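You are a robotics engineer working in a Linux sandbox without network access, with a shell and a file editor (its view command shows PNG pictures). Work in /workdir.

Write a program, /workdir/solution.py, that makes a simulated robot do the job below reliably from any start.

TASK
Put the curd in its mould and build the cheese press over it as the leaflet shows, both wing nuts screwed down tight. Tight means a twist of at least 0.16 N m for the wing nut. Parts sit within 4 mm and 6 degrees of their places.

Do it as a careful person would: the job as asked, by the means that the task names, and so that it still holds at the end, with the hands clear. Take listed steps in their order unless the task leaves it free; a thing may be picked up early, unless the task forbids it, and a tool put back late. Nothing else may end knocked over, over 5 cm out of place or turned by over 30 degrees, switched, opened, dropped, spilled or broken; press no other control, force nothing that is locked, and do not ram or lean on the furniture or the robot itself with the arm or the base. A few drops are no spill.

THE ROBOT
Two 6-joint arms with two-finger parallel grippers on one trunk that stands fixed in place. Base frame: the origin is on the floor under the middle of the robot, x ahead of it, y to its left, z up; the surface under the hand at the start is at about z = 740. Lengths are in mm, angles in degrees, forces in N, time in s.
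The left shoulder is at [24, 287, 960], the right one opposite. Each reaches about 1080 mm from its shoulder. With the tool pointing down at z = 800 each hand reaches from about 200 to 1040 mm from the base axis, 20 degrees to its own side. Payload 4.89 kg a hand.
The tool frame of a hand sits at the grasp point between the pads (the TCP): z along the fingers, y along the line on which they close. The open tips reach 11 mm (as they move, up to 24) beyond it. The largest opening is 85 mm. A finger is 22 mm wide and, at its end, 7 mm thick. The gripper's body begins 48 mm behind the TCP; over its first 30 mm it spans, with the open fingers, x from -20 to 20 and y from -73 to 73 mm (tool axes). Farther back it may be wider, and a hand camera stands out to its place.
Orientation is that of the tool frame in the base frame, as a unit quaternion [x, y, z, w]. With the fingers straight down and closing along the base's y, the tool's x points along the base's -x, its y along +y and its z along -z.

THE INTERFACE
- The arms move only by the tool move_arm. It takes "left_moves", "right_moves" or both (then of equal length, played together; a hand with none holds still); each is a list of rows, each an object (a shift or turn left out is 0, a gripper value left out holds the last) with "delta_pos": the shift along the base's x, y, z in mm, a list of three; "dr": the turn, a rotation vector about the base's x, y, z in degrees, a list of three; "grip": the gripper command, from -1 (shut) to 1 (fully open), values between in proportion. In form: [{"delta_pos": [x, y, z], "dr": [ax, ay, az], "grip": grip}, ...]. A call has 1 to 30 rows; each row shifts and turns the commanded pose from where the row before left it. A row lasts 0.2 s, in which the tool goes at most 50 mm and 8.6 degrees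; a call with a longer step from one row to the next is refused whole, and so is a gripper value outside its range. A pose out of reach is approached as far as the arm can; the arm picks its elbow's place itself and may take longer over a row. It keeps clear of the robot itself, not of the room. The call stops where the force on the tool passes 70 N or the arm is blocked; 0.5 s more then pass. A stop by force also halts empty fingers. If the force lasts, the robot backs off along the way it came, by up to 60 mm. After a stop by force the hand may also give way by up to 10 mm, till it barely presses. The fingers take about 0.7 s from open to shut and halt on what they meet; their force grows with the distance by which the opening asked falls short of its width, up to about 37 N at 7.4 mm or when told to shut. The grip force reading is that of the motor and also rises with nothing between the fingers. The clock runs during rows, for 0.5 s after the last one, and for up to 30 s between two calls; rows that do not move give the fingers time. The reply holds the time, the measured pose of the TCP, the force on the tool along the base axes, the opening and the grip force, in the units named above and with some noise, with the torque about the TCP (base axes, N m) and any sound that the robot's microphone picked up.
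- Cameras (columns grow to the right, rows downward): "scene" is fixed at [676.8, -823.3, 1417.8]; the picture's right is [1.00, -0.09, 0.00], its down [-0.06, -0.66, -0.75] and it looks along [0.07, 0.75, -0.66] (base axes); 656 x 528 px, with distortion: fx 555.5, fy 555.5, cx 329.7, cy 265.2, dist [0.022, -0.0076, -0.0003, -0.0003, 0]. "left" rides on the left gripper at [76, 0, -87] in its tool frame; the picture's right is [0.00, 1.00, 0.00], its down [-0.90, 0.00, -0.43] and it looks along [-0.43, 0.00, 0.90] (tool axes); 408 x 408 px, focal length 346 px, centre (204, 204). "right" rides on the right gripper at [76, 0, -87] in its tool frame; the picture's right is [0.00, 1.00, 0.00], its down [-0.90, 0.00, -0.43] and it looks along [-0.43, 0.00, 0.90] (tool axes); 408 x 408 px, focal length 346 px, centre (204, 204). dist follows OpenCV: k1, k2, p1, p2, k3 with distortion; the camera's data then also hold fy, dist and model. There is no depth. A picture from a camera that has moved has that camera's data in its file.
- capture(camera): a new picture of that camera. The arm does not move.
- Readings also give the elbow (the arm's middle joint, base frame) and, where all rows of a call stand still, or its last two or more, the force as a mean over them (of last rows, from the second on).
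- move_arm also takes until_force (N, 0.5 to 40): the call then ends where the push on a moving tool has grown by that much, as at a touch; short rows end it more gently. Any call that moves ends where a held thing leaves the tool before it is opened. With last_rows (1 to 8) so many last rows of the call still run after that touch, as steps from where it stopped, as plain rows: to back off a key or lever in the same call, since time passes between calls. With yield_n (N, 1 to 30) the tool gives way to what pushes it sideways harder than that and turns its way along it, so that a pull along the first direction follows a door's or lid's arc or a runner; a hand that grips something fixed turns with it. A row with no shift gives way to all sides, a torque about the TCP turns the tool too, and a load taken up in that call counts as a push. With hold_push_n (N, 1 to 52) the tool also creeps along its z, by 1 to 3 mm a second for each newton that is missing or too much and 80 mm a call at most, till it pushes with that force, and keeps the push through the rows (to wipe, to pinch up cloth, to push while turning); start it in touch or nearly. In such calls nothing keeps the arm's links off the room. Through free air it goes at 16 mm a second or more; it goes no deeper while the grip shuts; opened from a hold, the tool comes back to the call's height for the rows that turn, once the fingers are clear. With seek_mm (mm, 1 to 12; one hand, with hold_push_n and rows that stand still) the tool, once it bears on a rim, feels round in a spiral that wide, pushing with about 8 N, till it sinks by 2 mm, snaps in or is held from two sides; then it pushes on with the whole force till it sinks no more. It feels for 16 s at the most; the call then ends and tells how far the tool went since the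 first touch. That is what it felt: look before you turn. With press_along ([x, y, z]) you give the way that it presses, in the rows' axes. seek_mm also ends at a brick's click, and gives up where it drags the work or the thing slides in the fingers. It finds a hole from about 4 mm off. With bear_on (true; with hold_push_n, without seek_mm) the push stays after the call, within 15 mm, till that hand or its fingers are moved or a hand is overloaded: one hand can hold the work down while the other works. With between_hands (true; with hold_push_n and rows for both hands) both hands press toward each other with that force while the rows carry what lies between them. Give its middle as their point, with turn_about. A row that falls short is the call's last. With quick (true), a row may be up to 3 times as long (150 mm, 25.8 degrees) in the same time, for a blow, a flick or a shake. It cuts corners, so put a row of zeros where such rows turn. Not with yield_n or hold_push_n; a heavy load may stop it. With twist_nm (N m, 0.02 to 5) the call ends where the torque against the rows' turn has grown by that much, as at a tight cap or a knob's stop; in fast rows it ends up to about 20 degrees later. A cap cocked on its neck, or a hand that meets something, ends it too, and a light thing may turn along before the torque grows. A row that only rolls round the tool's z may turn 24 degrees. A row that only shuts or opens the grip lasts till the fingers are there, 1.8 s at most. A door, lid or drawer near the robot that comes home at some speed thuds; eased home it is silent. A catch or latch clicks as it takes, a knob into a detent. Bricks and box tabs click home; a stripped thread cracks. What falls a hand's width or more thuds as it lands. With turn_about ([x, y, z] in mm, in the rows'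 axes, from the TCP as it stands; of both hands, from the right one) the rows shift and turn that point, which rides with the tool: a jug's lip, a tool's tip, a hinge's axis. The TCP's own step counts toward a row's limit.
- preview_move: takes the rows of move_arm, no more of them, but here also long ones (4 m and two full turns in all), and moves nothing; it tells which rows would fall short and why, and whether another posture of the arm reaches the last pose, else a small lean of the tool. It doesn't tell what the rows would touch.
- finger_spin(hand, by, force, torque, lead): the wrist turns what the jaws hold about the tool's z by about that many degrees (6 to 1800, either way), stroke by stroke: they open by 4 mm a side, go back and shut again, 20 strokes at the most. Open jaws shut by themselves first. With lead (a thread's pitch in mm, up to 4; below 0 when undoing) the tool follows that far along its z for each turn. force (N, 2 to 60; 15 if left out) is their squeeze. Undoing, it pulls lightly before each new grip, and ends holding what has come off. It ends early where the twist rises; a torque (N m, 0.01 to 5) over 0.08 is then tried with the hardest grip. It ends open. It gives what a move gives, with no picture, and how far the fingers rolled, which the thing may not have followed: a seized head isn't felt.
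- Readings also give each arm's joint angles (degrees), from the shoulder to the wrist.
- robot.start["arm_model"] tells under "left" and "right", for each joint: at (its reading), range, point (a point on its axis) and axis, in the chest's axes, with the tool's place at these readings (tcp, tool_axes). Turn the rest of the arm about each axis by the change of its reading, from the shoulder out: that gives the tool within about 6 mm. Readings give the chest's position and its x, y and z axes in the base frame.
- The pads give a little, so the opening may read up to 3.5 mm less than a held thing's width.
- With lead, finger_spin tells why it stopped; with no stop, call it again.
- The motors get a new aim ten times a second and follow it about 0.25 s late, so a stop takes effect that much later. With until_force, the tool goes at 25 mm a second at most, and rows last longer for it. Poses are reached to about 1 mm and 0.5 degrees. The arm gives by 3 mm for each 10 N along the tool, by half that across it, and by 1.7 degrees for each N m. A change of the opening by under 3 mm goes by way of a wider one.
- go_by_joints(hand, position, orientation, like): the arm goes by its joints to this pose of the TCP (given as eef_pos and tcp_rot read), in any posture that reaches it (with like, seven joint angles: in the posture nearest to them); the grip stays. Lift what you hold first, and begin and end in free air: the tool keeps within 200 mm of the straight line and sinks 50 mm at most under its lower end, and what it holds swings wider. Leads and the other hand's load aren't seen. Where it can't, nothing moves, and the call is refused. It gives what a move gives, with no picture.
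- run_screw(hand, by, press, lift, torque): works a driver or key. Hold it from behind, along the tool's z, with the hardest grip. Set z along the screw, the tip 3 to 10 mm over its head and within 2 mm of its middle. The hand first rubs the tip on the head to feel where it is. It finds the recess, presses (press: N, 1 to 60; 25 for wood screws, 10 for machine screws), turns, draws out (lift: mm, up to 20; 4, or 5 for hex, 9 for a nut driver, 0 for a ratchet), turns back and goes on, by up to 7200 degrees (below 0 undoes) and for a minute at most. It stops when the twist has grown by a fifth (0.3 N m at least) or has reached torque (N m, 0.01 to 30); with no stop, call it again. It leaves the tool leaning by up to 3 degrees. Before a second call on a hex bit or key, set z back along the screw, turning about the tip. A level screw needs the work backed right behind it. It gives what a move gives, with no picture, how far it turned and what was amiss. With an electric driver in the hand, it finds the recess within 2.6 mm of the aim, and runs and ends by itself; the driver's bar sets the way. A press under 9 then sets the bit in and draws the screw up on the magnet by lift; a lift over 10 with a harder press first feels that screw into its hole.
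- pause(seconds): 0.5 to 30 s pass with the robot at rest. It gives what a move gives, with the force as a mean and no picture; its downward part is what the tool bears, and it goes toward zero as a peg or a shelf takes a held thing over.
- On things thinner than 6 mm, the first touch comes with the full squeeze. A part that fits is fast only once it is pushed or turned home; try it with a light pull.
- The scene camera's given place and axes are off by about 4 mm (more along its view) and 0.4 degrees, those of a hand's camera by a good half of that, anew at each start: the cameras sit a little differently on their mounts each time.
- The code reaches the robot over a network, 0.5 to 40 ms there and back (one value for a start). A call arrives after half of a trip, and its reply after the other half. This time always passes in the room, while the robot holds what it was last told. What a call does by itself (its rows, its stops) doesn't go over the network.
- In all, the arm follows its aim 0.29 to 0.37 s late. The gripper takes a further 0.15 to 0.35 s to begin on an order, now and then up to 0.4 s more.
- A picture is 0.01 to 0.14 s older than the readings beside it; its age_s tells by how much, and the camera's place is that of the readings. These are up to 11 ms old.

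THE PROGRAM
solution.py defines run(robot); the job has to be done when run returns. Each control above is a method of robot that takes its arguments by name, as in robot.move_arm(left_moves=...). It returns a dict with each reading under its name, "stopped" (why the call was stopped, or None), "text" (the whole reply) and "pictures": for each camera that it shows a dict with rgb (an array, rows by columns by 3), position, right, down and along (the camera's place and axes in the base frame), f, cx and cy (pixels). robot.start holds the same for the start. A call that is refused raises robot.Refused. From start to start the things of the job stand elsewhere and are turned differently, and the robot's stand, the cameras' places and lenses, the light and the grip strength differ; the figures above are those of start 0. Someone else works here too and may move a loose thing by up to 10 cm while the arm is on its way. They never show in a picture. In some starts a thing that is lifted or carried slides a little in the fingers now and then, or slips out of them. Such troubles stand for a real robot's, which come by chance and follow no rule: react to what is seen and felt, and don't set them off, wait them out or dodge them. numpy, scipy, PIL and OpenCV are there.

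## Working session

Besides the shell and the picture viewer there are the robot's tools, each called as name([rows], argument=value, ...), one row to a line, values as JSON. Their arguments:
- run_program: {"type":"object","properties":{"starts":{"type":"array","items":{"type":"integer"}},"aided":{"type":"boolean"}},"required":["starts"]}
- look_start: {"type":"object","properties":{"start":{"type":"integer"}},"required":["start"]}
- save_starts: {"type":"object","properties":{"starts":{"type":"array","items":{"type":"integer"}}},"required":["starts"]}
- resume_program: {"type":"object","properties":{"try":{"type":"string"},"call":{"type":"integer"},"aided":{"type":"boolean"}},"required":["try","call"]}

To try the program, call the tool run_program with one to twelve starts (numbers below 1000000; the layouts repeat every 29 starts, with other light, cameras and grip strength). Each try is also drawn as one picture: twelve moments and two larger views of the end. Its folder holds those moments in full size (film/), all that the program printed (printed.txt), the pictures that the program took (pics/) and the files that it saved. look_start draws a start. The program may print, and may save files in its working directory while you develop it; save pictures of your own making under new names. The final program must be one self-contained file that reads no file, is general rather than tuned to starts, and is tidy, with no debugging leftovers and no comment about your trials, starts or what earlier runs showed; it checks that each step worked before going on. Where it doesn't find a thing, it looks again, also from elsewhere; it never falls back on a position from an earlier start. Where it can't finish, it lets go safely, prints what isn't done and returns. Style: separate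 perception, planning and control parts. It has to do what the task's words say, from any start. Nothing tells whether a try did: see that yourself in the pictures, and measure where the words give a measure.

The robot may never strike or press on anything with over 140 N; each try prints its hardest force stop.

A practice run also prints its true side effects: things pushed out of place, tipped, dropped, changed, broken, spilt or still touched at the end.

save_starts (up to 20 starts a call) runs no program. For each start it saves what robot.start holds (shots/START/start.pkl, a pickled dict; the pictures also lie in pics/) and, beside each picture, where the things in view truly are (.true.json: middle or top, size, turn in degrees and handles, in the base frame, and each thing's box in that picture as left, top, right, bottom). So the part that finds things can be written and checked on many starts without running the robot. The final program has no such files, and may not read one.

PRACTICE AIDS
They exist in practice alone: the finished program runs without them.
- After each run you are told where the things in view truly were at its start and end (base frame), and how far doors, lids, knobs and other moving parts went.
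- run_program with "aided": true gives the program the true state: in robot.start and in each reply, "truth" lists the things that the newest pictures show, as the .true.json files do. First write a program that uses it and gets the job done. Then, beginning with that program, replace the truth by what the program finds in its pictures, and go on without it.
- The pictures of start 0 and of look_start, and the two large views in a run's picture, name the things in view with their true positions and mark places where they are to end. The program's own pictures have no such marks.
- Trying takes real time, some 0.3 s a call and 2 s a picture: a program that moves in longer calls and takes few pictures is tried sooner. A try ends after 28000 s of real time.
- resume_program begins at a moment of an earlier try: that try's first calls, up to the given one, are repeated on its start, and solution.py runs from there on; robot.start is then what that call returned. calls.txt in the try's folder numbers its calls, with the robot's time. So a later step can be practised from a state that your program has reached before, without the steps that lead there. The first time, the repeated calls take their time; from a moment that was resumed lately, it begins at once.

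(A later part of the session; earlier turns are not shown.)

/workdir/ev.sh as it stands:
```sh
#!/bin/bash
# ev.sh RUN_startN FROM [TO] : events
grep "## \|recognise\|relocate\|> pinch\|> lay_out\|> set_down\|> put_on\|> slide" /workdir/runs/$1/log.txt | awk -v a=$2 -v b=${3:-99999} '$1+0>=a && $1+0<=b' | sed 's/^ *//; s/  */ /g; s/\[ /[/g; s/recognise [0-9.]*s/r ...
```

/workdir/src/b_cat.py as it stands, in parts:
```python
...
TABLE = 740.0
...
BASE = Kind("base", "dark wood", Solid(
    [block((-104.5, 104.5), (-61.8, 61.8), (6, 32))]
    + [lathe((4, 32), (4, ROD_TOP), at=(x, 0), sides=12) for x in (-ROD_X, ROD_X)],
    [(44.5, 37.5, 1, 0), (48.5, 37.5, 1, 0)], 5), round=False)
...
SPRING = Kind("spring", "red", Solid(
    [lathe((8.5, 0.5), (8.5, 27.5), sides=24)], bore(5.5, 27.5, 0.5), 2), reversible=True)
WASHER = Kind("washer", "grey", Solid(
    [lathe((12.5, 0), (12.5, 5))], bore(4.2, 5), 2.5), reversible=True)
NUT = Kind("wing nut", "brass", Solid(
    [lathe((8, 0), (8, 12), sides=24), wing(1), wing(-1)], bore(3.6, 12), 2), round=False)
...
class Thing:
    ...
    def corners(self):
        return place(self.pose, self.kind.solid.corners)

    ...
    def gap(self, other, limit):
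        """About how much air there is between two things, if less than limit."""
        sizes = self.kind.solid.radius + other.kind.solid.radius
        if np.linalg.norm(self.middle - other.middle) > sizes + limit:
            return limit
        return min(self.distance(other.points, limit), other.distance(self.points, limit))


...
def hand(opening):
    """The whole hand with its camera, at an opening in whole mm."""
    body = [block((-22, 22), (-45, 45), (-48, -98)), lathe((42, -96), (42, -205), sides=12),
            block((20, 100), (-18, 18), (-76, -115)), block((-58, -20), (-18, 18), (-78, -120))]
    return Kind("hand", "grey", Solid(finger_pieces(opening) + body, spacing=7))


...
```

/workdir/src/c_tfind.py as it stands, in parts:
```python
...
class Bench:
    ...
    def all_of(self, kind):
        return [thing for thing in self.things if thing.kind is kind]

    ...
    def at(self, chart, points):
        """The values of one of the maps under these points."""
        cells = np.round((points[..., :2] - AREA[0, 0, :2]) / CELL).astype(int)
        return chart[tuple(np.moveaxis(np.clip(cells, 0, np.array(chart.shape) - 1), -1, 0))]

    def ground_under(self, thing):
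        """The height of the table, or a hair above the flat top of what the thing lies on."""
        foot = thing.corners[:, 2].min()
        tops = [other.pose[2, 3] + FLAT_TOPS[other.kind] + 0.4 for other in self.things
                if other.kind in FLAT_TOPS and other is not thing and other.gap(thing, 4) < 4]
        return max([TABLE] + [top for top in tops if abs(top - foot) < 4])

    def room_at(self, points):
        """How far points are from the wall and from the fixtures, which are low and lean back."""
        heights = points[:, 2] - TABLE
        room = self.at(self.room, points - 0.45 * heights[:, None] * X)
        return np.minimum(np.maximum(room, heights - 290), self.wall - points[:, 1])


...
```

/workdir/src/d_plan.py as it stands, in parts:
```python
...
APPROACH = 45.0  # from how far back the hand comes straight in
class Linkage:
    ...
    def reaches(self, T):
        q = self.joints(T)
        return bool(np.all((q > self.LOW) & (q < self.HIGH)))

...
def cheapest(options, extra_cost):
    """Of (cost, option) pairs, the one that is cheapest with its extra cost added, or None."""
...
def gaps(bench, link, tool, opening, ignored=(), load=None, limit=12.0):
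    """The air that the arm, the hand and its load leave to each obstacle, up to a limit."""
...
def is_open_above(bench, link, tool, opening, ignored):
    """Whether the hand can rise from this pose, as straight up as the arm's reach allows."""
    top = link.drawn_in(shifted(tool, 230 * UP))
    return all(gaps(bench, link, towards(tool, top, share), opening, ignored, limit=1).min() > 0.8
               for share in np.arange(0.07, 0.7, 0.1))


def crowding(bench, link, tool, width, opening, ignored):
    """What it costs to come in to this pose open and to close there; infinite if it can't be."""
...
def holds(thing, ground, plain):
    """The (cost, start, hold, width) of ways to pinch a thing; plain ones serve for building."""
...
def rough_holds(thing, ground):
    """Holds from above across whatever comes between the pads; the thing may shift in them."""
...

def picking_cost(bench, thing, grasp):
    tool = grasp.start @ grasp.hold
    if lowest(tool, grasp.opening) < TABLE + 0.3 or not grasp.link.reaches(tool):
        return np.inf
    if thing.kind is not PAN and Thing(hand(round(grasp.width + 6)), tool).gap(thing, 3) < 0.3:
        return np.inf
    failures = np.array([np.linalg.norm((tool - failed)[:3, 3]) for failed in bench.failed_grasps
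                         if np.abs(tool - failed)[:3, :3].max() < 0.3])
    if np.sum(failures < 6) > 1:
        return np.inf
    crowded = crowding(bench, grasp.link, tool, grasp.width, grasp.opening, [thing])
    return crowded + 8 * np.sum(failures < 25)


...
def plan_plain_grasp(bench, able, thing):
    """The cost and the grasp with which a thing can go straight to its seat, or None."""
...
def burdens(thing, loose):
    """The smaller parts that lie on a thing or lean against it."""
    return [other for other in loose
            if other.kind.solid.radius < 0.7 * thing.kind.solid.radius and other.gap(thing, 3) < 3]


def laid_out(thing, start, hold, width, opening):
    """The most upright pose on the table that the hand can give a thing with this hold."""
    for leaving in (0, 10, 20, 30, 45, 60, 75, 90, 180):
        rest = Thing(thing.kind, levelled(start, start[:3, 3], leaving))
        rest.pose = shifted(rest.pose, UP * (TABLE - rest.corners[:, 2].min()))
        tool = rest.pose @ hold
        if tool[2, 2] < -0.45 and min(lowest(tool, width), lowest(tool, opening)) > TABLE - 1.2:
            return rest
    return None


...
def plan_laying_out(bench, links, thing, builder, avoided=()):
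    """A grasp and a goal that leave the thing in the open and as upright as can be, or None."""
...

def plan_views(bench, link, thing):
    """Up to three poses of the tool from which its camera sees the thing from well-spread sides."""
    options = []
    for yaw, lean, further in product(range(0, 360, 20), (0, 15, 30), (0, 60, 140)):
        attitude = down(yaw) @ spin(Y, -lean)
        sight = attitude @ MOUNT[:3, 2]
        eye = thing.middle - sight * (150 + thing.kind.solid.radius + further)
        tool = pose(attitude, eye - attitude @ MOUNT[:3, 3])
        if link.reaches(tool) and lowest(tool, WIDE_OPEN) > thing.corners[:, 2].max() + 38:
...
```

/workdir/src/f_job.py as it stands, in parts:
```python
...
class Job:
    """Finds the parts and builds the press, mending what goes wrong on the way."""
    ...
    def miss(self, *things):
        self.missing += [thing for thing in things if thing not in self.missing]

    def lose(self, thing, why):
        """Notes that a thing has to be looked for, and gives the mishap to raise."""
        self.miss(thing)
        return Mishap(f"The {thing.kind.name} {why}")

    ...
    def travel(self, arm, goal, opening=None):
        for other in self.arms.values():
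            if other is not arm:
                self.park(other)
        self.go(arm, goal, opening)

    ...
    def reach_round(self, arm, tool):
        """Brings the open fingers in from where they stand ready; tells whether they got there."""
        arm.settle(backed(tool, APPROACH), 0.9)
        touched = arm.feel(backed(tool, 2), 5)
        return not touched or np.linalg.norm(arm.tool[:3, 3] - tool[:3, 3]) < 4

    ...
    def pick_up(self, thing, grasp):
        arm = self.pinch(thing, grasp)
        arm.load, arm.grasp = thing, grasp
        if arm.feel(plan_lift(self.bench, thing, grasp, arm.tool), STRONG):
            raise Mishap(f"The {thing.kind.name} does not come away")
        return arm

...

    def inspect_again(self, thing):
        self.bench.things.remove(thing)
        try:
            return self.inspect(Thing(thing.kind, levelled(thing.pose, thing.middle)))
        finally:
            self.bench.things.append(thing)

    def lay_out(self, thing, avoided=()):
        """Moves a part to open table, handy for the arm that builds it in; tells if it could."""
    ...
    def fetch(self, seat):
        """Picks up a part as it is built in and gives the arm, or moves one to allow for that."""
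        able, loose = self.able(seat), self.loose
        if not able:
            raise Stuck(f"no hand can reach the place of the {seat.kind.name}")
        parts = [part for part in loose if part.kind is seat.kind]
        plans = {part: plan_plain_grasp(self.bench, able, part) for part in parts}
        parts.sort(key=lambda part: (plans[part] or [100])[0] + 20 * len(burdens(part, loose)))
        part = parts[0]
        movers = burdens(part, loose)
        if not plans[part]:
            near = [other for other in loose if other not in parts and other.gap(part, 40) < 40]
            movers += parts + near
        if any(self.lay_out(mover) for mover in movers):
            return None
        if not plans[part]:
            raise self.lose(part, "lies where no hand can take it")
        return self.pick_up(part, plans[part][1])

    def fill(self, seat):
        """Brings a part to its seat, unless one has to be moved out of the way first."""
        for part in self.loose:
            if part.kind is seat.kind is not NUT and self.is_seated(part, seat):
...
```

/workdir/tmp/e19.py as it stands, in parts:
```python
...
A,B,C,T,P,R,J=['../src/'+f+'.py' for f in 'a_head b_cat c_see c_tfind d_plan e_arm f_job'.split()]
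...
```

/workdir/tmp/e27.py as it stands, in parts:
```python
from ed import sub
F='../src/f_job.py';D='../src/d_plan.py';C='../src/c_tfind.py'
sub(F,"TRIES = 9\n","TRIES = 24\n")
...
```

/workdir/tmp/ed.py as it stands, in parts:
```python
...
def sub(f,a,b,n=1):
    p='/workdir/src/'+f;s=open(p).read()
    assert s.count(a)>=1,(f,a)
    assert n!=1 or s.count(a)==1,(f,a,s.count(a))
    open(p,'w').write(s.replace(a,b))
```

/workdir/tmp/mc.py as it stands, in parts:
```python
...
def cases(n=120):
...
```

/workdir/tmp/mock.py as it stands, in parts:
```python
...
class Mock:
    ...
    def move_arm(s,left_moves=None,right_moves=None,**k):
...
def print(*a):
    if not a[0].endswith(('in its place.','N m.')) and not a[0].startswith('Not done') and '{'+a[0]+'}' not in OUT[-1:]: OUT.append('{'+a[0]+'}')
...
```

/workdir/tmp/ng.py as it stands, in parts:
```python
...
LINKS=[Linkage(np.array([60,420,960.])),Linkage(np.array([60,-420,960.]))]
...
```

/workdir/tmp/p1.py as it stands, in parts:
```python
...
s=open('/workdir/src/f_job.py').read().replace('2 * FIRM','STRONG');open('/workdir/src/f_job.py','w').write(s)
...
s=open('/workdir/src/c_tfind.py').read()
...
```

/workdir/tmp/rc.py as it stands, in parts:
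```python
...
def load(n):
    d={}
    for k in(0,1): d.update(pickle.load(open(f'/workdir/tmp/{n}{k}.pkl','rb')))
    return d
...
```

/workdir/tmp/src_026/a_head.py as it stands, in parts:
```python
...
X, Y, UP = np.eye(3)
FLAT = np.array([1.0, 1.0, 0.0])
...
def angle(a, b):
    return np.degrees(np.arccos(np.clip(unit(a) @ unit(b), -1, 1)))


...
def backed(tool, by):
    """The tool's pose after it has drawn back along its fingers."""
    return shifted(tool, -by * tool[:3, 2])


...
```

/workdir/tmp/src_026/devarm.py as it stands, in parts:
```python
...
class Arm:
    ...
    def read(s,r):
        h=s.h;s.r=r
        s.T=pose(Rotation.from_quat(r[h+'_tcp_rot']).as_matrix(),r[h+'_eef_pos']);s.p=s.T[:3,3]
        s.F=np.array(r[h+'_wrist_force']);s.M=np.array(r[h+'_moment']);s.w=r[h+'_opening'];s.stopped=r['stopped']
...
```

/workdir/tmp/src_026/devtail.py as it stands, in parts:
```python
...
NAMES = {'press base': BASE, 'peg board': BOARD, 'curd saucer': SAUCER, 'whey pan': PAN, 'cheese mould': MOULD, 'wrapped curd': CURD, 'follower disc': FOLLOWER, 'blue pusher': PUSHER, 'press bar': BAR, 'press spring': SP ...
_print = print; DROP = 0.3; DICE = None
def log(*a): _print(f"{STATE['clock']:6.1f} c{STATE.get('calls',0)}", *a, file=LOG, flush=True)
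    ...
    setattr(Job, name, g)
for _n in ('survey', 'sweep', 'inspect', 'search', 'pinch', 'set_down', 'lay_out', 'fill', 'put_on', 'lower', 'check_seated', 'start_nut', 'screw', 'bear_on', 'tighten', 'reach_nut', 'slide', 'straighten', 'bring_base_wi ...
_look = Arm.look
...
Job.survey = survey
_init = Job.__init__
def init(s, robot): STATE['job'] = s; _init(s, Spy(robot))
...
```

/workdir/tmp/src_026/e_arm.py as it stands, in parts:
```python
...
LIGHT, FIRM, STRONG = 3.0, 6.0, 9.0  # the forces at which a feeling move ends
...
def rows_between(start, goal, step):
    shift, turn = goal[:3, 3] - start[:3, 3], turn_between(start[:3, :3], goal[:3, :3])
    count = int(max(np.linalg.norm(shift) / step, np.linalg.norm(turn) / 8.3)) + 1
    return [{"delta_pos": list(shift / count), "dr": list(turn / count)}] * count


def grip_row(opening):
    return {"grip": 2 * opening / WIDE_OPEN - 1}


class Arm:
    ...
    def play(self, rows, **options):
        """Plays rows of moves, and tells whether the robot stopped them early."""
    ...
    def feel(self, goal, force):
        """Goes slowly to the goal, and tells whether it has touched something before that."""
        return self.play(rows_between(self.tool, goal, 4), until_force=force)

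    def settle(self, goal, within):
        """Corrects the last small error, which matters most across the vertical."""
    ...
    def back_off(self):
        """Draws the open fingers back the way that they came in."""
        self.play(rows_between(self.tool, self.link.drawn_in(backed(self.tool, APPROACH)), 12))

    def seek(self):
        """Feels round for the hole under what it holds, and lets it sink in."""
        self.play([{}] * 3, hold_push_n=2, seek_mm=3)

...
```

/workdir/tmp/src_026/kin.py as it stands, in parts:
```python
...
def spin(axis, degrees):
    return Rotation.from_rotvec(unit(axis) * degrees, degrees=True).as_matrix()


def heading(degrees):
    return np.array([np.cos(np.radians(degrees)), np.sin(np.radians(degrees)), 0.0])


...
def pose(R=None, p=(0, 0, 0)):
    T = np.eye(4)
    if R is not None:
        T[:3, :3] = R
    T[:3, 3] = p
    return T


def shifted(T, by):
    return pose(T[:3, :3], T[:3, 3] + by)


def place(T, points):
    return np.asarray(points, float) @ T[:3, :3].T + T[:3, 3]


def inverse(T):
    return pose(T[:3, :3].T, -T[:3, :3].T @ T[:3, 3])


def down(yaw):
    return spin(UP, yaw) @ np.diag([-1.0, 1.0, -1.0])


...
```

```bash
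cd /workdir && export OMP_NUM_THREADS=1 OPENBLAS_NUM_THREADS=1; grep -c "no hand can take" runs/0{18,19,20,21,22,23,24}_start*/log.txt 2>/dev/null | grep -v ":0"; grep -c "## The.*slipped" runs/0{18,19,20,21,22,23,24}_start*/log.txt 2>/dev/null | awk -F: '{s+=$2;n++} END{print s,n}'
cat > tmp/mc2.py <<'E'
import sys;B=sys.argv[1:];sys.argv=sys.argv[:1];exec(open('tmp/mc.py').read())
bad={int(l.split()[0]) for l in open('tmp/mc.txt') if 'NONE' in l}
from collections import Counter
def why(b,t):
    C=Counter();best=[];g0=b.ground_under(t)
    for cost,start,hold,width in [*holds(t,g0,False),*rough_holds(t,g0)]:
        tool=start@hold
        links=[l for l in LINKS if l.reaches(tool) and l.reaches(backed(tool,45))]
        if not links: C['reach']+=1;continue
        if Thing(hand(round(width+6)),tool).gap(t,3)<0.3: C['self']+=1;continue
        for l in links:
            g=np.min([gaps(b,l,backed(tool,k),w,[t]) for k,w in((0,width+10),(0,width),(22,width+10),(45,width+10))],axis=0)
            nm=[o.kind.name for o in b.things if o is not t]+['fix','fixarm','tablearm']
            best.append((float(round(g.min(),1)),nm[g.argmin()],round(angle(tool[:3,2],-UP)),bool(laid_out(t,start,hold,width,min(width+19,85)))))
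    return sorted(best)[::-1][:2]
for k,run,b,t,p,on in cases():
    if k in bad and k%2==int(B[0]): print(k,t.kind.name,round(t.tilt),'base' if on else 'table',p[:2].round(),why(b,t),flush=True)
E
(timeout 500 python3 tmp/mc2.py 0 > tmp/m0.txt &  timeout 500 python3 tmp/mc2.py 1 > tmp/m1.txt; wait); cat tmp/m0.txt tmp/m1.txt | sort -n | sed 's/True/T/g; s/False/F/g; s/  */ /g'
```

```text
runs/021_start100/log.txt:1
runs/021_start105/log.txt:4
runs/024_start202/log.txt:1
20 52
2 washer 0 base [ 41. -50.] [(-2.0, 'pan', 20, T), (-3.3, 'pan', 60, T)]
5 washer 0 table [-50. -67.] [(-9.9, 'base', 10, T), (-10.5, 'base', 10, T)]
8 spring 90 table [122. -19.] [(-0.9, 'base', 52, T), (-1.6, 'base', 15, T)]
20 spring 90 base [ 47. -59.] [(2.5, 'bar', 52, T), (-0.5, 'pan', 15, T)]
21 washer 0 table [123. -39.] [(4.3, 'base', 10, T), (-1.3, 'base', 20, T)]
25 spring 90 base [-77. -16.] [(-1.3, 'base', 60, T), (-1.8, 'base', 52, T)]
26 wing nut 90 base [-70. 21.] [(-6.5, 'bar', 29, T), (-6.5, 'bar', 29, T)]
28 washer 0 table [102. -15.] [(-11.7, 'base', 30, T), (-11.8, 'base', 30, T)]
31 wing nut 118 base [ 58. -59.] [(-7.4, 'bar', 0, T), (-7.4, 'bar', 0, T)]
34 washer 0 base [-27. 54.] [(-1.7, 'pan', 60, T), (-1.9, 'pan', 60, T)]
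35 washer 0 table [123. 34.] [(-8.1, 'base', 20, T), (-8.1, 'base', 20, T)]
36 washer 0 base [-84. -24.] [(-2.9, 'base', 60, T), (-3.7, 'base', 40, T)]
37 washer 0 table [-92. -60.] [(-6.3, 'base', 0, T), (-6.3, 'base', 0, T)]
39 wing nut 118 table [ 86. -92.] [(-8.1, 'base', 0, T), (-8.2, 'base', 0, T)]
40 spring 90 base [-64. 16.] [(-4.1, 'pan', 42, T), (-4.1, 'pan', 42, T)]
43 spring 90 base [-69. 38.] [(-2.0, 'bar', 25, T), (-2.0, 'bar', 25, T)]
46 washer 0 table [-116. -36.] [(-1.7, 'base', 60, T), (-3.0, 'base', 10, T)]
55 washer 0 base [ 64. -23.] [(-5.0, 'pan', 40, T), (-5.2, 'base', 60, T)]
58 washer 0 table [-107. 35.] [(-9.7, 'base', 60, T), (-9.9, 'base', 10, T)]
61 washer 0 table [120. -19.] [(-1.1, 'base', 50, T), (-1.2, 'saucer', 60, T)]
62 spring 90 base [-70. -15.] [(-0.2, 'base', 60, T), (-0.2, 'base', 60, T)]
64 washer 0 table [-11. -62.] [(-10.5, 'base', 10, T), (-10.5, 'base', 10, T)]
65 washer 0 table [47. 61.] [(-7.9, 'pan', 0, T), (-7.9, 'pan', 0, T)]
67 washer 0 base [ 39. -51.] [(-0.6, 'pan', 50, T), (-1.3, 'pan', 30, T)]
71 wing nut 90 base [ 82. -17.] [(-17.0, 'bar', 19, T), (-20.1, 'bar', 29, T)]
72 wing nut 0 base [61. -8.] [(0.7, 'pan', 60, T), (0.7, 'bar', 50, T)]
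75 washer 0 table [-44. -61.] [(-11.7, 'base', 30, T), (-11.7, 'base', 30, T)]
76 washer 0 table [99. 65.] [(-0.4, 'base', 60, T), (-1.0, 'base', 0, T)]
77 wing nut 118 table [ 63. -86.] [(-2.8, 'pan', 8, T), (-2.8, 'pan', 8, T)]
78 wing nut 118 base [65. 51.] [(-5.2, 'pan', 52, T), (-5.2, 'pan', 52, T)]
79 washer 0 table [-38. 65.] [(-8.2, 'mould', 0, T), (-8.6, 'base', 60, T)]
81 washer 0 base [63. 16.] [(-3.9, 'base', 60, T), (-3.9, 'base', 60, T)]
82 spring 90 table [-101. -87.] [(3.3, 'base', 52, T), (2.5, 'base', 42, T)]
85 spring 90 table [ 19. -74.] [(-10.7, 'base', 18, T), (-10.7, 'base', 18, T)]
96 washer 0 table [133. 13.] [(-1.7, 'base', 20, T), (-1.7, 'base', 20, T)]
101 wing nut 90 table [-8. 78.] [(-6.8, 'mould', 0, T), (-6.8, 'mould', 0, T)]
102 washer 0 table [ 68. -69.] [(0.3, 'bar', 0, T), (-0.7, 'base', 0, T)]
104 washer 0 base [ 44. -42.] [(-3.3, 'pan', 50, T), (-4.6, 'pan', 60, T)]
105 washer 0 table [ 7. 66.] [(-9.0, 'base', 60, T), (-9.6, 'pusher', 0, T)]
106 wing nut 90 base [-77. 31.] [(-6.7, 'bar', 29, T), (-6.7, 'bar', 29, T)]
111 wing nut 90 base [ 62. -59.] [(-5.5, 'pan', 29, T), (-5.5, 'pan', 29, T)]
115 spring 90 base [26. 59.] [(-1.8, 'pan', 52, T), (-1.8, 'pan', 52, T)]
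120 spring 90 base [-89. 11.] [(-0.8, 'base', 60, T), (-2.2, 'base', 60, T)]
```

```bash
cd /workdir/tmp && cat > e29.py <<'E'
from ed import sub
F='../src/f_job.py';D='../src/d_plan.py';A='../src/e_arm.py'
sub(D,'''def picking_cost(bench, thing, grasp):''','''def repetition(bench, tool):
    """What it costs to try this pose of the hand, where one much like it has failed before."""
    failures = np.array([np.linalg.norm((tool - failed)[:3, 3]) for failed in bench.failed_grasps
                         if np.abs(tool - failed)[:3, :3].max() < 0.3])
    return np.inf if np.sum(failures < 6) > 1 else 8 * np.sum(failures < 25)


def picking_cost(bench, thing, grasp):''')
sub(D,'''    failures = np.array([np.linalg.norm((tool - failed)[:3, 3]) for failed in bench.failed_grasps
                         if np.abs(tool - failed)[:3, :3].max() < 0.3])
    if np.sum(failures < 6) > 1:
        return np.inf
    crowded = crowding(bench, grasp.link, tool, grasp.width, grasp.opening, [thing])
    return crowded + 8 * np.sum(failures < 25)
''','''    crowded = crowding(bench, grasp.link, tool, grasp.width, grasp.opening, [thing])
    return crowded + repetition(bench, tool)
''')
sub(D,'''def plan_views(bench, link, thing):''','''def lies_flat(thing):
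    """Whether a thing is too low to be pushed along, so that it has to be drawn by its top."""
    return np.ptp(thing.corners[:, 2]) < 9


def rake_stops(bench, thing, way):
    """The (cost, shift) of places one way from a thing; the cost is below 0 where it is freer."""
    def air(there):
        rim = min(bench.at(bench.inland, there.corners).min(), bench.room_at(there.corners).min())
        found = [there.gap(other, 45) for other in bench.things if other is not thing]
        return np.array(found + [min(rim - 15, 45)])

    before, ground = air(thing), bench.ground_under(thing)
    for length in range(10, 140, 10):
        there = Thing(thing.kind, shifted(thing.pose, length * way))
        after = air(there)
        if any(after < before.clip(max=0) - 2) or bench.ground_under(there) < ground - 40:
            return
        yield np.sum(before - after) / 4 + length / 40, length * way


def rake_start(thing, ground, attitude, way):
    """The pose of the shut fingers just behind a thing, or just over a flat one."""
    points = np.concatenate([hand(0).solid.corners, hand(0).solid.points]) @ attitude.T
    foot = points[points[:, 2] < points[:, 2].min() + 1].mean(axis=0)
    top = thing.corners[:, 2].max()
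    if lies_flat(thing):
        return pose(attitude, thing.middle * FLAT + 7 * way + (top + 2) * UP - foot)
    low = points[points[:, 2] < foot[2] + top - ground]
    behind = ((low - foot) @ way).max() + ((thing.middle - thing.corners) @ way).max() + 3
    return pose(attitude, thing.middle * FLAT - behind * way + (ground + 3) * UP - foot)


def plan_rake(bench, links, thing):
    """The arm, the start and the shift that best rake a thing out of a tight spot, or None."""
    attitudes = [down(yaw) for yaw in range(0, 360, 30)]
    attitudes += [down(yaw) @ spin(heading(side), lean) for yaw, side, lean
                  in product(range(0, 360, 30), range(0, 360, 90), (18, 36, 52))]
    options, ground = [], bench.ground_under(thing)
    for way in map(heading, range(0, 360, 15)):
        stops = list(rake_stops(bench, thing, way))
        least = min([0] + [cost for cost, _ in stops])
        for attitude in attitudes if least < 0 else []:
            tool, cost = rake_start(thing, ground, attitude, way), angle(attitude[:, 2], -UP) / 15
            options += [(cost + least, (link, tool, stops, least)) for link in links]

    def best_stop(link, tool, stops):
        passed = []
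        for cost, shift in stops:
            if gaps(bench, link, shifted(tool, shift), 0, [thing], limit=1).min() < 0.8:
                break
            passed += [(cost, shift)] * bool(cost < 0)
        return cheapest(passed, lambda shift: crowding(
            bench, link, shifted(tool, shift), 0, 0, [thing]) / 5)

    def extra_cost(option):
        link, tool, stops, least = option
        cost = crowding(bench, link, tool, 0, 0, []) / 2 + repetition(bench, tool)
        stop = np.isfinite(cost) and best_stop(link, tool, stops)
        return cost + stop[0] - least if stop else np.inf

    best = cheapest(options, extra_cost)
    return best and (*best[1][:2], best_stop(*best[1][:3])[1])


def plan_views(bench, link, thing):''')
E
python3 e29.py; cd ..; cat > tmp/mc3.py <<'E'
import sys;B=sys.argv[1:];sys.argv=sys.argv[:1];exec(open('tmp/mc.py').read())
bad={int(l.split()[0]) for l in open('tmp/mc.txt') if 'NONE' in l}
if len(B)>1: bad={int(x) for x in B[1:]}
for j,(k,run,b,t,p,on) in enumerate(c for c in cases() if c[0] in bad):
    if j%2!=int(B[0]): continue
    base=b.all_of(BASE)[0];s=f"{k} {t.kind.name} {round(t.tilt)} {'base' if on else 'table'} {p[:2].round()}"
    for step in range(4):
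        t0=time.time();r=plan_rake(b,LINKS,t);dt=time.time()-t0
        if not r: s+=f' NORAKE {dt:.0f}s';break
        l,tool,shift=r;L=np.linalg.norm(shift);start=t.pose
        for d in np.arange(0,L-2,2):
            t.pose=shifted(start,shift/L*d);q=place(inverse(base.pose),t.middle)
            if t.corners[:,2].min()>TABLE+30 and (abs(q[0])>105 or abs(q[1])>62):
                t.pose=shifted(t.pose,UP*(TABLE-t.corners[:,2].min()))
                while t.gap(base,5)<3: t.pose=shifted(t.pose,np.array(base.pose[:3,0]*np.sign(q[0]) if abs(q[0])>105 else base.pose[:3,1]*np.sign(q[1])))
                break
        s+=f' >{place(inverse(base.pose),t.middle)[:2].round()} L{L:.0f} lean{angle(tool[:3,2],-UP):.0f} {dt:.0f}s'
        if plan_plain_grasp(b,dict.fromkeys(LINKS,0),t) or plan_laying_out(b,LINKS,t,LINKS[1]): s+=' OK';break
    print(s,flush=True)
E
export OMP_NUM_THREADS=1 OPENBLAS_NUM_THREADS=1; (timeout 560 python3 tmp/mc3.py 0 > tmp/m0.txt &  timeout 560 python3 tmp/mc3.py 1 > tmp/m1.txt; wait); cat tmp/m0.txt tmp/m1.txt | sort -n | sed 's/  */ /g'
```

```text
2 washer 0 base [ 41. -50.] >[ 43. -77.] L70 lean52 8s >[ 37. -123.] L50 lean36 7s OK
5 washer 0 table [-50. -67.] NORAKE 15s
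8 spring 90 table [122. -19.] >[131. 107.] L130 lean36 5s OK
20 spring 90 base [ 47. -59.] >[ 42. -78.] L90 lean36 13s >[ 36. -79.] L10 lean52 10s >[ 31. -81.] L10 lean52 11s >[ 25. -82.] L10 lean52 11s
21 washer 0 table [123. -39.] >[159. -38.] L40 lean18 27s OK
25 spring 90 base [-77. -16.] >[-79. -21.] L10 lean52 10s OK
26 wing nut 90 base [-70. 21.] >[-74. 17.] L10 lean52 12s >[-74. 23.] L10 lean52 11s >[-102. 1.] L40 lean52 12s >[-122. 23.] L130 lean52 3s
28 washer 0 table [102. -15.] NORAKE 13s
31 wing nut 118 base [ 58. -59.] >[ 55. -78.] L90 lean52 8s >[ 12. -99.] L50 lean52 9s >[ -47. -128.] L70 lean36 12s OK
34 washer 0 base [-27. 54.] >[-24. 77.] L70 lean36 14s >[ 26. 120.] L70 lean36 18s OK
35 washer 0 table [123. 34.] >[144. 117.] L90 lean36 9s OK
36 washer 0 base [-84. -24.] >[-120. -21.] L80 lean52 8s OK
37 washer 0 table [-92. -60.] NORAKE 18s
39 wing nut 118 table [ 86. -92.] >[ -28. -147.] L130 lean18 7s OK
40 spring 90 base [-64. 16.] NORAKE 14s
43 spring 90 base [-69. 38.] >[-40. 79.] L130 lean36 12s OK
46 washer 0 table [-116. -36.] >[-158. -54.] L50 lean36 14s OK
55 washer 0 base [ 64. -23.] >[120. -24.] L100 lean52 10s OK
58 washer 0 table [-107. 35.] NORAKE 8s
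61 washer 0 table [120. -19.] >[162. 89.] L120 lean36 8s OK
62 spring 90 base [-70. -15.] >[-73. -21.] L10 lean52 9s OK
64 washer 0 table [-11. -62.] NORAKE 17s
65 washer 0 table [47. 61.] NORAKE 22s
67 washer 0 base [ 39. -51.] >[ 41. -77.] L70 lean36 11s >[ 49. -123.] L50 lean18 16s OK
71 wing nut 90 base [ 82. -17.] >[ 84. -22.] L10 lean52 10s >[130. -5.] L130 lean36 6s >[144. 110.] L120 lean18 5s OK
72 wing nut 0 base [61. -8.] >[ 67. -23.] L20 lean52 7s >[ 69. -28.] L10 lean52 11s >[118. 20.] L100 lean52 11s OK
75 washer 0 table [-44. -61.] NORAKE 12s
76 washer 0 table [99. 65.] NORAKE 12s
77 wing nut 118 table [ 63. -86.] >[ 22. -110.] L50 lean52 9s OK
78 wing nut 118 base [65. 51.] >[55. 77.] L100 lean36 4s OK
79 washer 0 table [-38. 65.] NORAKE 18s
81 washer 0 base [63. 16.] >[56. 78.] L100 lean36 9s OK
82 spring 90 table [-101. -87.] >[-167. -82.] L70 lean18 11s OK
85 spring 90 table [ 19. -74.] NORAKE 10s
96 washer 0 table [133. 13.] >[161. 20.] L30 lean18 13s OK
101 wing nut 90 table [-8. 78.] >[-73. 68.] L70 lean52 15s >[-45. 91.] L40 lean52 9s OK
102 washer 0 table [ 68. -69.] >[ 75. -117.] L50 lean18 10s OK
104 washer 0 base [ 44. -42.] >[ 53. -77.] L90 lean52 7s >[ 48. -123.] L50 lean36 6s OK
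105 washer 0 table [ 7. 66.] NORAKE 14s
106 wing nut 90 base [-77. 31.] >[-131. 7.] L130 lean52 7s >[-141. -119.] L130 lean18 9s OK
111 wing nut 90 base [ 62. -59.] >[126. -42.] L120 lean36 13s >[ 140. -159.] L120 lean36 9s OK
115 spring 90 base [26. 59.] >[124. 3.] L110 lean52 19s OK
120 spring 90 base [-89. 11.] >[-123. -11.] L80 lean52 13s OK
```

```bash
cd /workdir/tmp && cat > e30.py <<'E'
from ed import sub
F='../src/f_job.py';D='../src/d_plan.py';A='../src/e_arm.py';T='../src/devtail.py'
sub(A,'''    def seek(self):''','''    def wipe(self, shift):
        """Draws the finger tips along, bearing lightly on what is under them."""
        self.play([{}] * 4 + rows_between(self.tool, shifted(self.tool, shift), 5), hold_push_n=5)

    def seek(self):''')
sub(F,'''    def inspect_again(self, thing):''','''    def rake(self, thing):
        """Gets a thing out of a tight spot with shut fingers; tells whether they found room."""
        plan = plan_rake(self.bench, self.arms, thing)
        if plan is None:
            return False
        link, tool, shift = plan
        arm = self.arms[link]
        self.bench.failed_grasps.append(tool)
        self.travel(arm, backed(tool, APPROACH), 0)
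        self.miss(thing, *self.unfastened)
        if self.reach_round(arm, tool):
            arm.settle(tool, 0.7)
            if lies_flat(thing):
                arm.wipe(shift)
            elif arm.feel(shifted(tool, shift), FIRM):
                arm.feel(tool, STRONG)
        thing.pose = shifted(thing.pose, (arm.tool - tool)[:3, 3] * FLAT)
        arm.back_off()
        return True

    def inspect_again(self, thing):''')
sub(F,'''        parts.sort(key=lambda part: (plans[part] or [100])[0] + 20 * len(burdens(part, loose)))
        part = parts[0]
        movers = burdens(part, loose)
        if not plans[part]:
            near = [other for other in loose if other not in parts and other.gap(part, 40) < 40]
            movers += parts + near
        if any(self.lay_out(mover) for mover in movers):
            return None
        if not plans[part]:
            raise self.lose(part, "lies where no hand can take it")
        return self.pick_up(part, plans[part][1])
''','''        parts.sort(key=lambda part: (plans[part] or [100])[0] + 20 * len(burdens(part, loose)))
        part = max(parts, key=lies_on_press)
        movers = burdens(part, loose)
        if not plans[part]:
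            near = [other for other in loose if other not in parts and other.gap(part, 40) < 40]
            movers += [part] + [other for other in parts if other is not part and not plans[other]]
            movers += near
        if any(self.lay_out(mover) for mover in movers):
            return None
        if plans[part]:
            return self.pick_up(part, plans[part][1])
        if not self.rake(part):
            raise self.lose(part, "lies where no hand can take it")
        return None
''')
sub(D,'''def laid_out(thing, start''','''def lies_on_press(thing):
    return thing.corners[:, 2].min() > TABLE + 30


def laid_out(thing, start''')
sub(T,"'straighten', ","'straighten', 'rake', ")
sub(T,"DROP = 0.3;","DROP = 0.0; NEAR = 0.7;")
sub(T,"_init = Job.__init__","""_put = Job.put_on
def put_on(s, arm, seat):
    if NEAR and seat.kind in (SPRING, WASHER, NUT) and not hasattr(seat, 'dropped'):
        seat.dropped = True
        if DICE.random() < NEAR:
            b = s.base.pose; far = np.sign(b[0, 1]) * (1 if DICE.random() < 0.7 else -1)
            p = place(b, (DICE.choice([-1, 1]) * DICE.uniform(45, 100), far * DICE.uniform(38, 62), 0)) * FLAT
            for h in range(60, 260, 10):
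                ok = [T for T in (pose(down(y), p + UP * (TABLE + h)) for y in range(0, 360, 30)) if arm.link.reaches(T) and gaps(s.bench, arm.link, T, 40, [arm.load]).min() > 8 and is_open_above(s.bench, arm.link, T, 40, [arm.load])]
                if ok: break
            if ok:
                s.travel(arm, ok[0]); log(f'## DROP {arm.load.kind.name} near {place(inverse(b), p)[:2]} from {h}')
                arm.robot.robot.move_arm(**{arm.side + '_moves': [grip_row(arm.opening + 12), {}, {}]}); arm.play([grip_row(0)])
    return _put(s, arm, seat)
Job.put_on = put_on
_init = Job.__init__""")
E
python3 e30.py; cd ..; sed -i 's/> put_on\\|> slide/> put_on\\|> slide\\|> rake/' ev.sh; cat ev.sh | tail -1 | cut -c1-140; ./mk.sh dev; awk 'length>100' src/[a-f]_*.py; export OMP_NUM_THREADS=1 OPENBLAS_NUM_THREADS=1; (timeout 400 python3 tmp/mock.py 0 5 13 > tmp/m0.txt 2>&1 & timeout 400 python3 tmp/mock.py 7 18 21 > tmp/m1.txt 2>&1; wait); cut -c1-200 tmp/m0.txt tmp/m1.txt; rm -rf tmp/src_027; cp -r src tmp/src_027
```

```text
grep "## \|recognise\|relocate\|> pinch\|> lay_out\|> set_down\|> put_on\|> slide\|> rake" /workdir/runs/$1/log.txt | awk -v a=$2 -v b=${3:-
2318 solution.py
0 cpu 20 sim 1045 calls 460 pics 87 panL moulL curdL follL pushL barR spriR spriR barR washR washR nutR nutR(t118,l48,w42) >10 nutL OK []
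5 cpu 20 sim 1109 calls 481 pics 93 panL moulL curdL follL pushL barR spriL spriR barR washR washR nutL(t0,l10,w42) >0 nutR nutR(t0,l10,w16) >0 nutR OK []
13 cpu 39 sim 1482 calls 628 pics 134 baseL panL moulL curdL follL pushL barR >0 barL spriL(t0,l40,w18) >0 spriL spriR >0 spriL barR >0 barL washR >0 washL washR >0 washL nutR(t0,l10,w16) >0 nutL nutR
7 cpu 21 sim 1085 calls 471 pics 92 baseL panL moulL curdL follL pushL barR spriR spriL barR washR washR nutR[g2.2] nutR(t0,l10,w16) >0 nutR OK []
18 cpu 35 sim 1285 calls 549 pics 111 panL moulL curdR follL(t0,l20,w14) >0 follL pushL barR spriR spriL(t0,l50,w18) >0 spriL barR(t0,l20,w32) >0 barR washR washR >0 washL nutR nutL(t118,l38,w42) >20 
21 cpu 24 sim 1106 calls 480 pics 93 panL moulL curdL follL pushL barR spriR spriR barL(t0,l10,w32) >0 barL washR washL nutR nutL(t51,l2,w4) >0 nutL OK []
```

run_program(starts=[227,228,229,230,231,232], aided=true)

```text
start 227: the program ran to its end; ended at 1885 s after 1037 calls; force stops 0; side effects: none; picture: runs/027_start227/film.png
truly, at the start (base frame, mm): press base middle [736.0, -60.0, 850.0], turned 39.0 degrees; whey pan middle [632.0, 144.0, 751.0], turned -96.0 degrees; cheese mould middle [509.0, 142.0, 777.0], turned -119.0 degrees; wrapped curd middle [843.0, 292.0, 767.0], turned -151.0 degrees; follower disc middle [635.0, 372.0, 756.0], turned 68.0 degrees; blue pusher middle [751.0, 273.0, 758.0], turned -66.0 degrees; press bar middle [752.0, -361.0, 748.0], turned -80.0 degrees; press spring middle [699.0, -209.0, 754.0], turned -116.0 degrees; thick washer middle [583.0, -307.0, 760.0], turned -89.0 degrees; press bar middle [852.0, -300.0, 748.0], turned -79.0 degrees; press spring middle [563.0, -93.0, 754.0], turned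 -103.0 degrees; thick washer middle [635.0, -306.0, 760.0], turned -89.0 degrees; wing nut middle [647.0, -457.0, 751.0], turned -143.0 degrees; wing nut middle [548.0, -153.0, 751.0], turned 105.0 degrees; peg board middle [609.0, -307.0, 752.0], turned -89.0 degrees; curd saucer middle [770.0, 160.0, 748.0], turned -90.0 degrees
truly, at the end (base frame, mm): press base middle [736.0, -61.0, 850.0], turned 39.0 degrees; whey pan middle [736.0, -60.0, 785.0], turned -104.0 degrees; cheese mould middle [737.0, -59.0, 815.0], turned -123.0 degrees; follower disc middle [736.0, -60.0, 852.0], turned 38.0 degrees; blue pusher middle [735.0, -60.0, 866.0], turned -41.0 degrees; press bar middle [735.0, -61.0, 892.0], turned 39.0 degrees; thick washer middle [675.0, -110.0, 946.0], turned -66.0 degrees; press bar middle [735.0, -61.0, 936.0], turned 39.0 degrees; thick washer middle [797.0, -12.0, 946.0], turned -140.0 degrees; wing nut middle [797.0, -12.0, 961.0], turned 178.0 degrees; wing nut middle [675.0, -110.0, 961.0], turned -58.0 degrees; peg board middle [609.0, -307.0, 752.0], turned -89.0 degrees
The spring has slipped from the fingers.
The spring has slipped from the fingers.
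The washer has slipped from the fingers.
The washer has slipped from the fingers.
The wing nut has slipped from the fingers.
A wing nut holds against 0.27 N m.
A wing nut holds against 0.27 N m.
A wing nut holds against 0.29 N m.
The press is built and tight.

start 228: the program ran to its end; ended at 1350 s after 736 calls; force stops 0; side effects: none; picture: runs/027_start228/film.png
truly, at the start (base frame, mm): press base middle [777.0, 60.0, 850.0], turned 114.0 degrees; whey pan middle [595.0, 282.0, 751.0], turned 174.0 degrees; cheese mould middle [722.0, 389.0, 777.0], turned 7.0 degrees; wrapped curd middle [882.0, 249.0, 767.0], turned 62.0 degrees; follower disc middle [841.0, 435.0, 756.0], turned -142.0 degrees; blue pusher middle [610.0, 395.0, 758.0], turned -62.0 degrees; press bar middle [864.0, -225.0, 748.0], turned 100.0 degrees; press spring middle [728.0, -240.0, 754.0], turned -65.0 degrees; thick washer middle [599.0, -220.0, 760.0], turned -90.0 degrees; press bar middle [770.0, -209.0, 748.0], turned -86.0 degrees; press spring middle [634.0, -107.0, 754.0], turned -145.0 degrees; thick washer middle [651.0, -220.0, 760.0], turned -90.0 degrees; wing nut middle [591.0, -360.0, 751.0], turned -27.0 degrees; wing nut middle [546.0, -188.0, 751.0], turned 154.0 degrees; curd saucer middle [770.0, 260.0, 748.0], turned -90.0 degrees; peg board middle [625.0, -220.0, 752.0], turned -90.0 degrees
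truly, at the end (base frame, mm): press base middle [779.0, 59.0, 850.0], turned 113.0 degrees; whey pan middle [779.0, 60.0, 785.0], turned 119.0 degrees; cheese mould middle [779.0, 60.0, 815.0], turned -26.0 degrees; follower disc middle [778.0, 60.0, 852.0], turned -176.0 degrees; blue pusher middle [779.0, 60.0, 866.0], turned -88.0 degrees; press bar middle [779.0, 61.0, 936.0], turned -67.0 degrees; thick washer middle [810.0, -12.0, 946.0], turned -31.0 degrees; press bar middle [778.0, 60.0, 892.0], turned 113.0 degrees; press spring middle [748.0, 132.0, 914.0], turned -130.0 degrees; wing nut middle [591.0, -360.0, 751.0], turned -27.0 degrees; wing nut middle [546.0, -188.0, 751.0], turned 154.0 degrees
The spring has slipped from the fingers.
The washer has slipped from the fingers.
The job has to stop: a washer is nowhere to be seen.
Not done: fitting a washer, fitting a wing nut, fitting a wing nut, tightening a wing nut, tightening a wing nut.

start 229: the program ran to its end; ended at 2319 s after 1160 calls; force stops 0; side effects: none; picture: runs/027_start229/film.png
truly, at the start (base frame, mm): press base middle [690.0, 88.0, 850.0], turned 8.0 degrees; whey pan middle [592.0, 288.0, 751.0], turned 178.0 degrees; cheese mould middle [688.0, 443.0, 777.0], turned -72.0 degrees; wrapped curd middle [874.0, 230.0, 767.0], turned -3.0 degrees; follower disc middle [646.0, 566.0, 756.0], turned 20.0 degrees; blue pusher middle [512.0, 118.0, 758.0], turned -128.0 degrees; press bar middle [833.0, -240.0, 748.0], turned -76.0 degrees; press spring middle [518.0, -142.0, 754.0], turned -152.0 degrees; thick washer middle [614.0, -204.0, 760.0], turned -87.0 degrees; press bar middle [864.0, 46.0, 748.0], turned -87.0 degrees; press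 spring middle [836.0, -132.0, 748.0], turned 124.0 degrees; thick washer middle [665.0, -201.0, 760.0], turned -87.0 degrees; wing nut middle [783.0, -59.0, 751.0], turned -84.0 degrees; wing nut middle [541.0, -268.0, 751.0], turned 60.0 degrees; peg board middle [639.0, -202.0, 752.0], turned -87.0 degrees; curd saucer middle [770.0, 260.0, 748.0], turned -90.0 degrees
truly, at the end (base frame, mm): press base middle [690.0, 87.0, 850.0], turned 8.0 degrees; whey pan middle [688.0, 88.0, 785.0], turned 163.0 degrees; cheese mould middle [689.0, 88.0, 815.0], turned -106.0 degrees; follower disc middle [689.0, 87.0, 852.0], turned -28.0 degrees; blue pusher middle [690.0, 87.0, 866.0], turned -126.0 degrees; press bar middle [689.0, 88.0, 892.0], turned 8.0 degrees; press spring middle [613.0, 76.0, 914.0], turned -129.0 degrees; thick washer middle [612.0, 76.0, 946.0], turned -108.0 degrees; press bar middle [689.0, 87.0, 936.0], turned -172.0 degrees; press spring middle [766.0, 99.0, 914.0], turned -104.0 degrees; thick washer middle [766.0, 98.0, 946.0], turned 40.0 degrees; wing nut middle [767.0, 98.0, 961.0], turned -35.0 degrees; wing nut middle [612.0, 76.0, 961.0], turned 3.0 degrees
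The mould was 4.1 mm off the middle.
The spring has slipped from the fingers.
The washer has slipped from the fingers.
The washer has slipped from the fingers.
The wing nut has slipped from the fingers.
The wing nut has slipped from the fingers.
A wing nut holds against 0.26 N m.
A wing nut holds against 0.27 N m.
A wing nut holds against 0.30 N m.
The press is built and tight.

start 230: the program ran to its end; ended at 1742 s after 949 calls; force stops 0; side effects: none; picture: runs/027_start230/film.png
truly, at the start (base frame, mm): press base middle [782.0, -126.0, 850.0], turned -1.0 degrees; whey pan middle [974.0, -50.0, 751.0], turned -69.0 degrees; cheese mould middle [715.0, 69.0, 777.0], turned 54.0 degrees; wrapped curd middle [691.0, 234.0, 767.0], turned -179.0 degrees; follower disc middle [835.0, 12.0, 756.0], turned 76.0 degrees; blue pusher middle [732.0, 347.0, 758.0], turned 61.0 degrees; press bar middle [844.0, -516.0, 748.0], turned 13.0 degrees; press spring middle [869.0, -327.0, 754.0], turned 77.0 degrees; thick washer middle [738.0, -308.0, 760.0], turned -93.0 degrees; press bar middle [995.0, -365.0, 748.0], turned 117.0 degrees; press spring middle [896.0, -376.0, 754.0], turned -7.0 degrees; thick washer middle [790.0, -310.0, 760.0], turned -93.0 degrees; wing nut middle [676.0, -442.0, 751.0], turned 67.0 degrees; wing nut middle [1012.0, -204.0, 751.0], turned 8.0 degrees
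truly, at the end (base frame, mm): press base middle [782.0, -127.0, 850.0], turned -1.0 degrees; whey pan middle [782.0, -127.0, 785.0], turned -120.0 degrees; cheese mould middle [781.0, -126.0, 815.0], turned 55.0 degrees; follower disc middle [781.0, -127.0, 852.0], turned 90.0 degrees; blue pusher middle [782.0, -127.0, 866.0], turned 40.0 degrees; press bar middle [781.0, -127.0, 892.0], turned -1.0 degrees; thick washer middle [703.0, -126.0, 946.0], turned -68.0 degrees; press bar middle [781.0, -127.0, 936.0], turned 179.0 degrees; thick washer middle [860.0, -129.0, 946.0], turned 95.0 degrees; wing nut middle [704.0, -125.0, 961.0], turned 163.0 degrees; wing nut middle [860.0, -129.0, 961.0], turned 165.0 degrees
The mould was 3.1 mm off the middle.
The spring has slipped from the fingers.
The washer has slipped from the fingers.
A wing nut holds against 0.27 N m.
A wing nut holds against 0.29 N m.
A wing nut holds against 0.29 N m.
The press is built and tight.

start 231: the program ran to its end; ended at 2170 s after 1152 calls; force stops 0; side effects: none; picture: runs/027_start231/film.png
truly, at the start (base frame, mm): press base middle [805.0, 62.0, 850.0], turned -90.0 degrees; whey pan middle [661.0, 105.0, 751.0], turned 174.0 degrees; cheese mould middle [641.0, 299.0, 777.0], turned -155.0 degrees; wrapped curd middle [937.0, 66.0, 767.0], turned 107.0 degrees; follower disc middle [743.0, 242.0, 756.0], turned -10.0 degrees; blue pusher middle [666.0, 449.0, 758.0], turned 139.0 degrees; press bar middle [806.0, -223.0, 748.0], turned -90.0 degrees; press spring middle [866.0, -292.0, 754.0], turned 15.0 degrees; thick washer middle [683.0, -210.0, 760.0], turned -91.0 degrees; press bar middle [1007.0, -225.0, 748.0], turned 174.0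 degrees; press spring middle [660.0, -36.0, 754.0], turned -98.0 degrees; thick washer middle [735.0, -211.0, 760.0], turned -91.0 degrees; wing nut middle [643.0, -335.0, 751.0], turned -172.0 degrees; wing nut middle [628.0, -113.0, 751.0], turned -101.0 degrees; peg board middle [709.0, -210.0, 752.0], turned -91.0 degrees
truly, at the end (base frame, mm): press base middle [805.0, 63.0, 850.0], turned -91.0 degrees; whey pan middle [803.0, 62.0, 785.0], turned -177.0 degrees; cheese mould middle [804.0, 62.0, 815.0], turned 169.0 degrees; follower disc middle [804.0, 62.0, 852.0], turned -29.0 degrees; blue pusher middle [803.0, 61.0, 866.0], turned 99.0 degrees; press bar middle [804.0, 63.0, 936.0], turned 89.0 degrees; thick washer middle [803.0, -16.0, 946.0], turned -129.0 degrees; press bar middle [804.0, 62.0, 892.0], turned 89.0 degrees; thick washer middle [807.0, 140.0, 946.0], turned -68.0 degrees; wing nut middle [803.0, -15.0, 961.0], turned -15.0 degrees; wing nut middle [806.0, 141.0, 961.0], turned 144.0 degrees
The mould was 2.4 mm off the middle.
The spring has slipped from the fingers.
The washer has slipped from the fingers.
The wing nut has slipped from the fingers.
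The wing nut has slipped from the fingers.
A wing nut holds against 0.30 N m.
A wing nut holds against 0.25 N m.
A wing nut holds against 0.28 N m.
The press is built and tight.

start 232: the program ran to its end; ended at 2094 s after 1078 calls; force stops 0; side effects: none; picture: runs/027_start232/film.png
truly, at the start (base frame, mm): press base middle [734.0, -45.0, 850.0], turned -90.0 degrees; whey pan middle [733.0, 191.0, 751.0], turned -78.0 degrees; cheese mould middle [639.0, 335.0, 777.0], turned 143.0 degrees; wrapped curd middle [621.0, 91.0, 767.0], turned 179.0 degrees; follower disc middle [888.0, 278.0, 756.0], turned 134.0 degrees; blue pusher middle [838.0, 365.0, 758.0], turned -139.0 degrees; press bar middle [865.0, -318.0, 748.0], turned -104.0 degrees; press spring middle [895.0, -57.0, 754.0], turned -61.0 degrees; thick washer middle [657.0, -363.0, 760.0], turned -67.0 degrees; press bar middle [915.0, -162.0, 748.0], turned -174.0 degrees; press spring middle [632.0, -182.0, 754.0], turned 28.0 degrees; thick washer middle [705.0, -342.0, 760.0], turned -67.0 degrees; wing nut middle [595.0, -344.0, 751.0], turned 7.0 degrees; wing nut middle [770.0, -456.0, 747.0], turned 16.0 degrees; peg board middle [681.0, -353.0, 752.0], turned -67.0 degrees; curd saucer middle [870.0, 160.0, 748.0], turned -90.0 degrees
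truly, at the end (base frame, mm): press base middle [734.0, -45.0, 850.0], turned -90.0 degrees; whey pan middle [734.0, -45.0, 785.0], turned -127.0 degrees; cheese mould middle [734.0, -45.0, 815.0], turned 108.0 degrees; wrapped curd middle [735.0, -46.0, 809.0], turned 162.0 degrees; follower disc middle [734.0, -45.0, 852.0], turned 107.0 degrees; blue pusher middle [734.0, -45.0, 866.0], turned -178.0 degrees; press bar middle [735.0, -46.0, 936.0], turned -90.0 degrees; thick washer middle [734.0, -124.0, 946.0], turned -155.0 degrees; press bar middle [735.0, -45.0, 892.0], turned -90.0 degrees; press spring middle [734.0, -124.0, 914.0], turned 33.0 degrees; thick washer middle [733.0, 33.0, 946.0], turned -129.0 degrees; wing nut middle [734.0, -123.0, 961.0], turned 167.0 degrees; wing nut middle [734.0, 33.0, 961.0], turned 138.0 degrees; peg board middle [681.0, -353.0, 752.0], turned -67.0 degrees
The spring has slipped from the fingers.
The washer has slipped from the fingers.
The washer has slipped from the fingers.
The wing nut has slipped from the fingers.
A wing nut holds against 0.26 N m.
A wing nut holds against 0.26 N m.
A wing nut holds against 0.27 N m.
The press is built and tight.
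```

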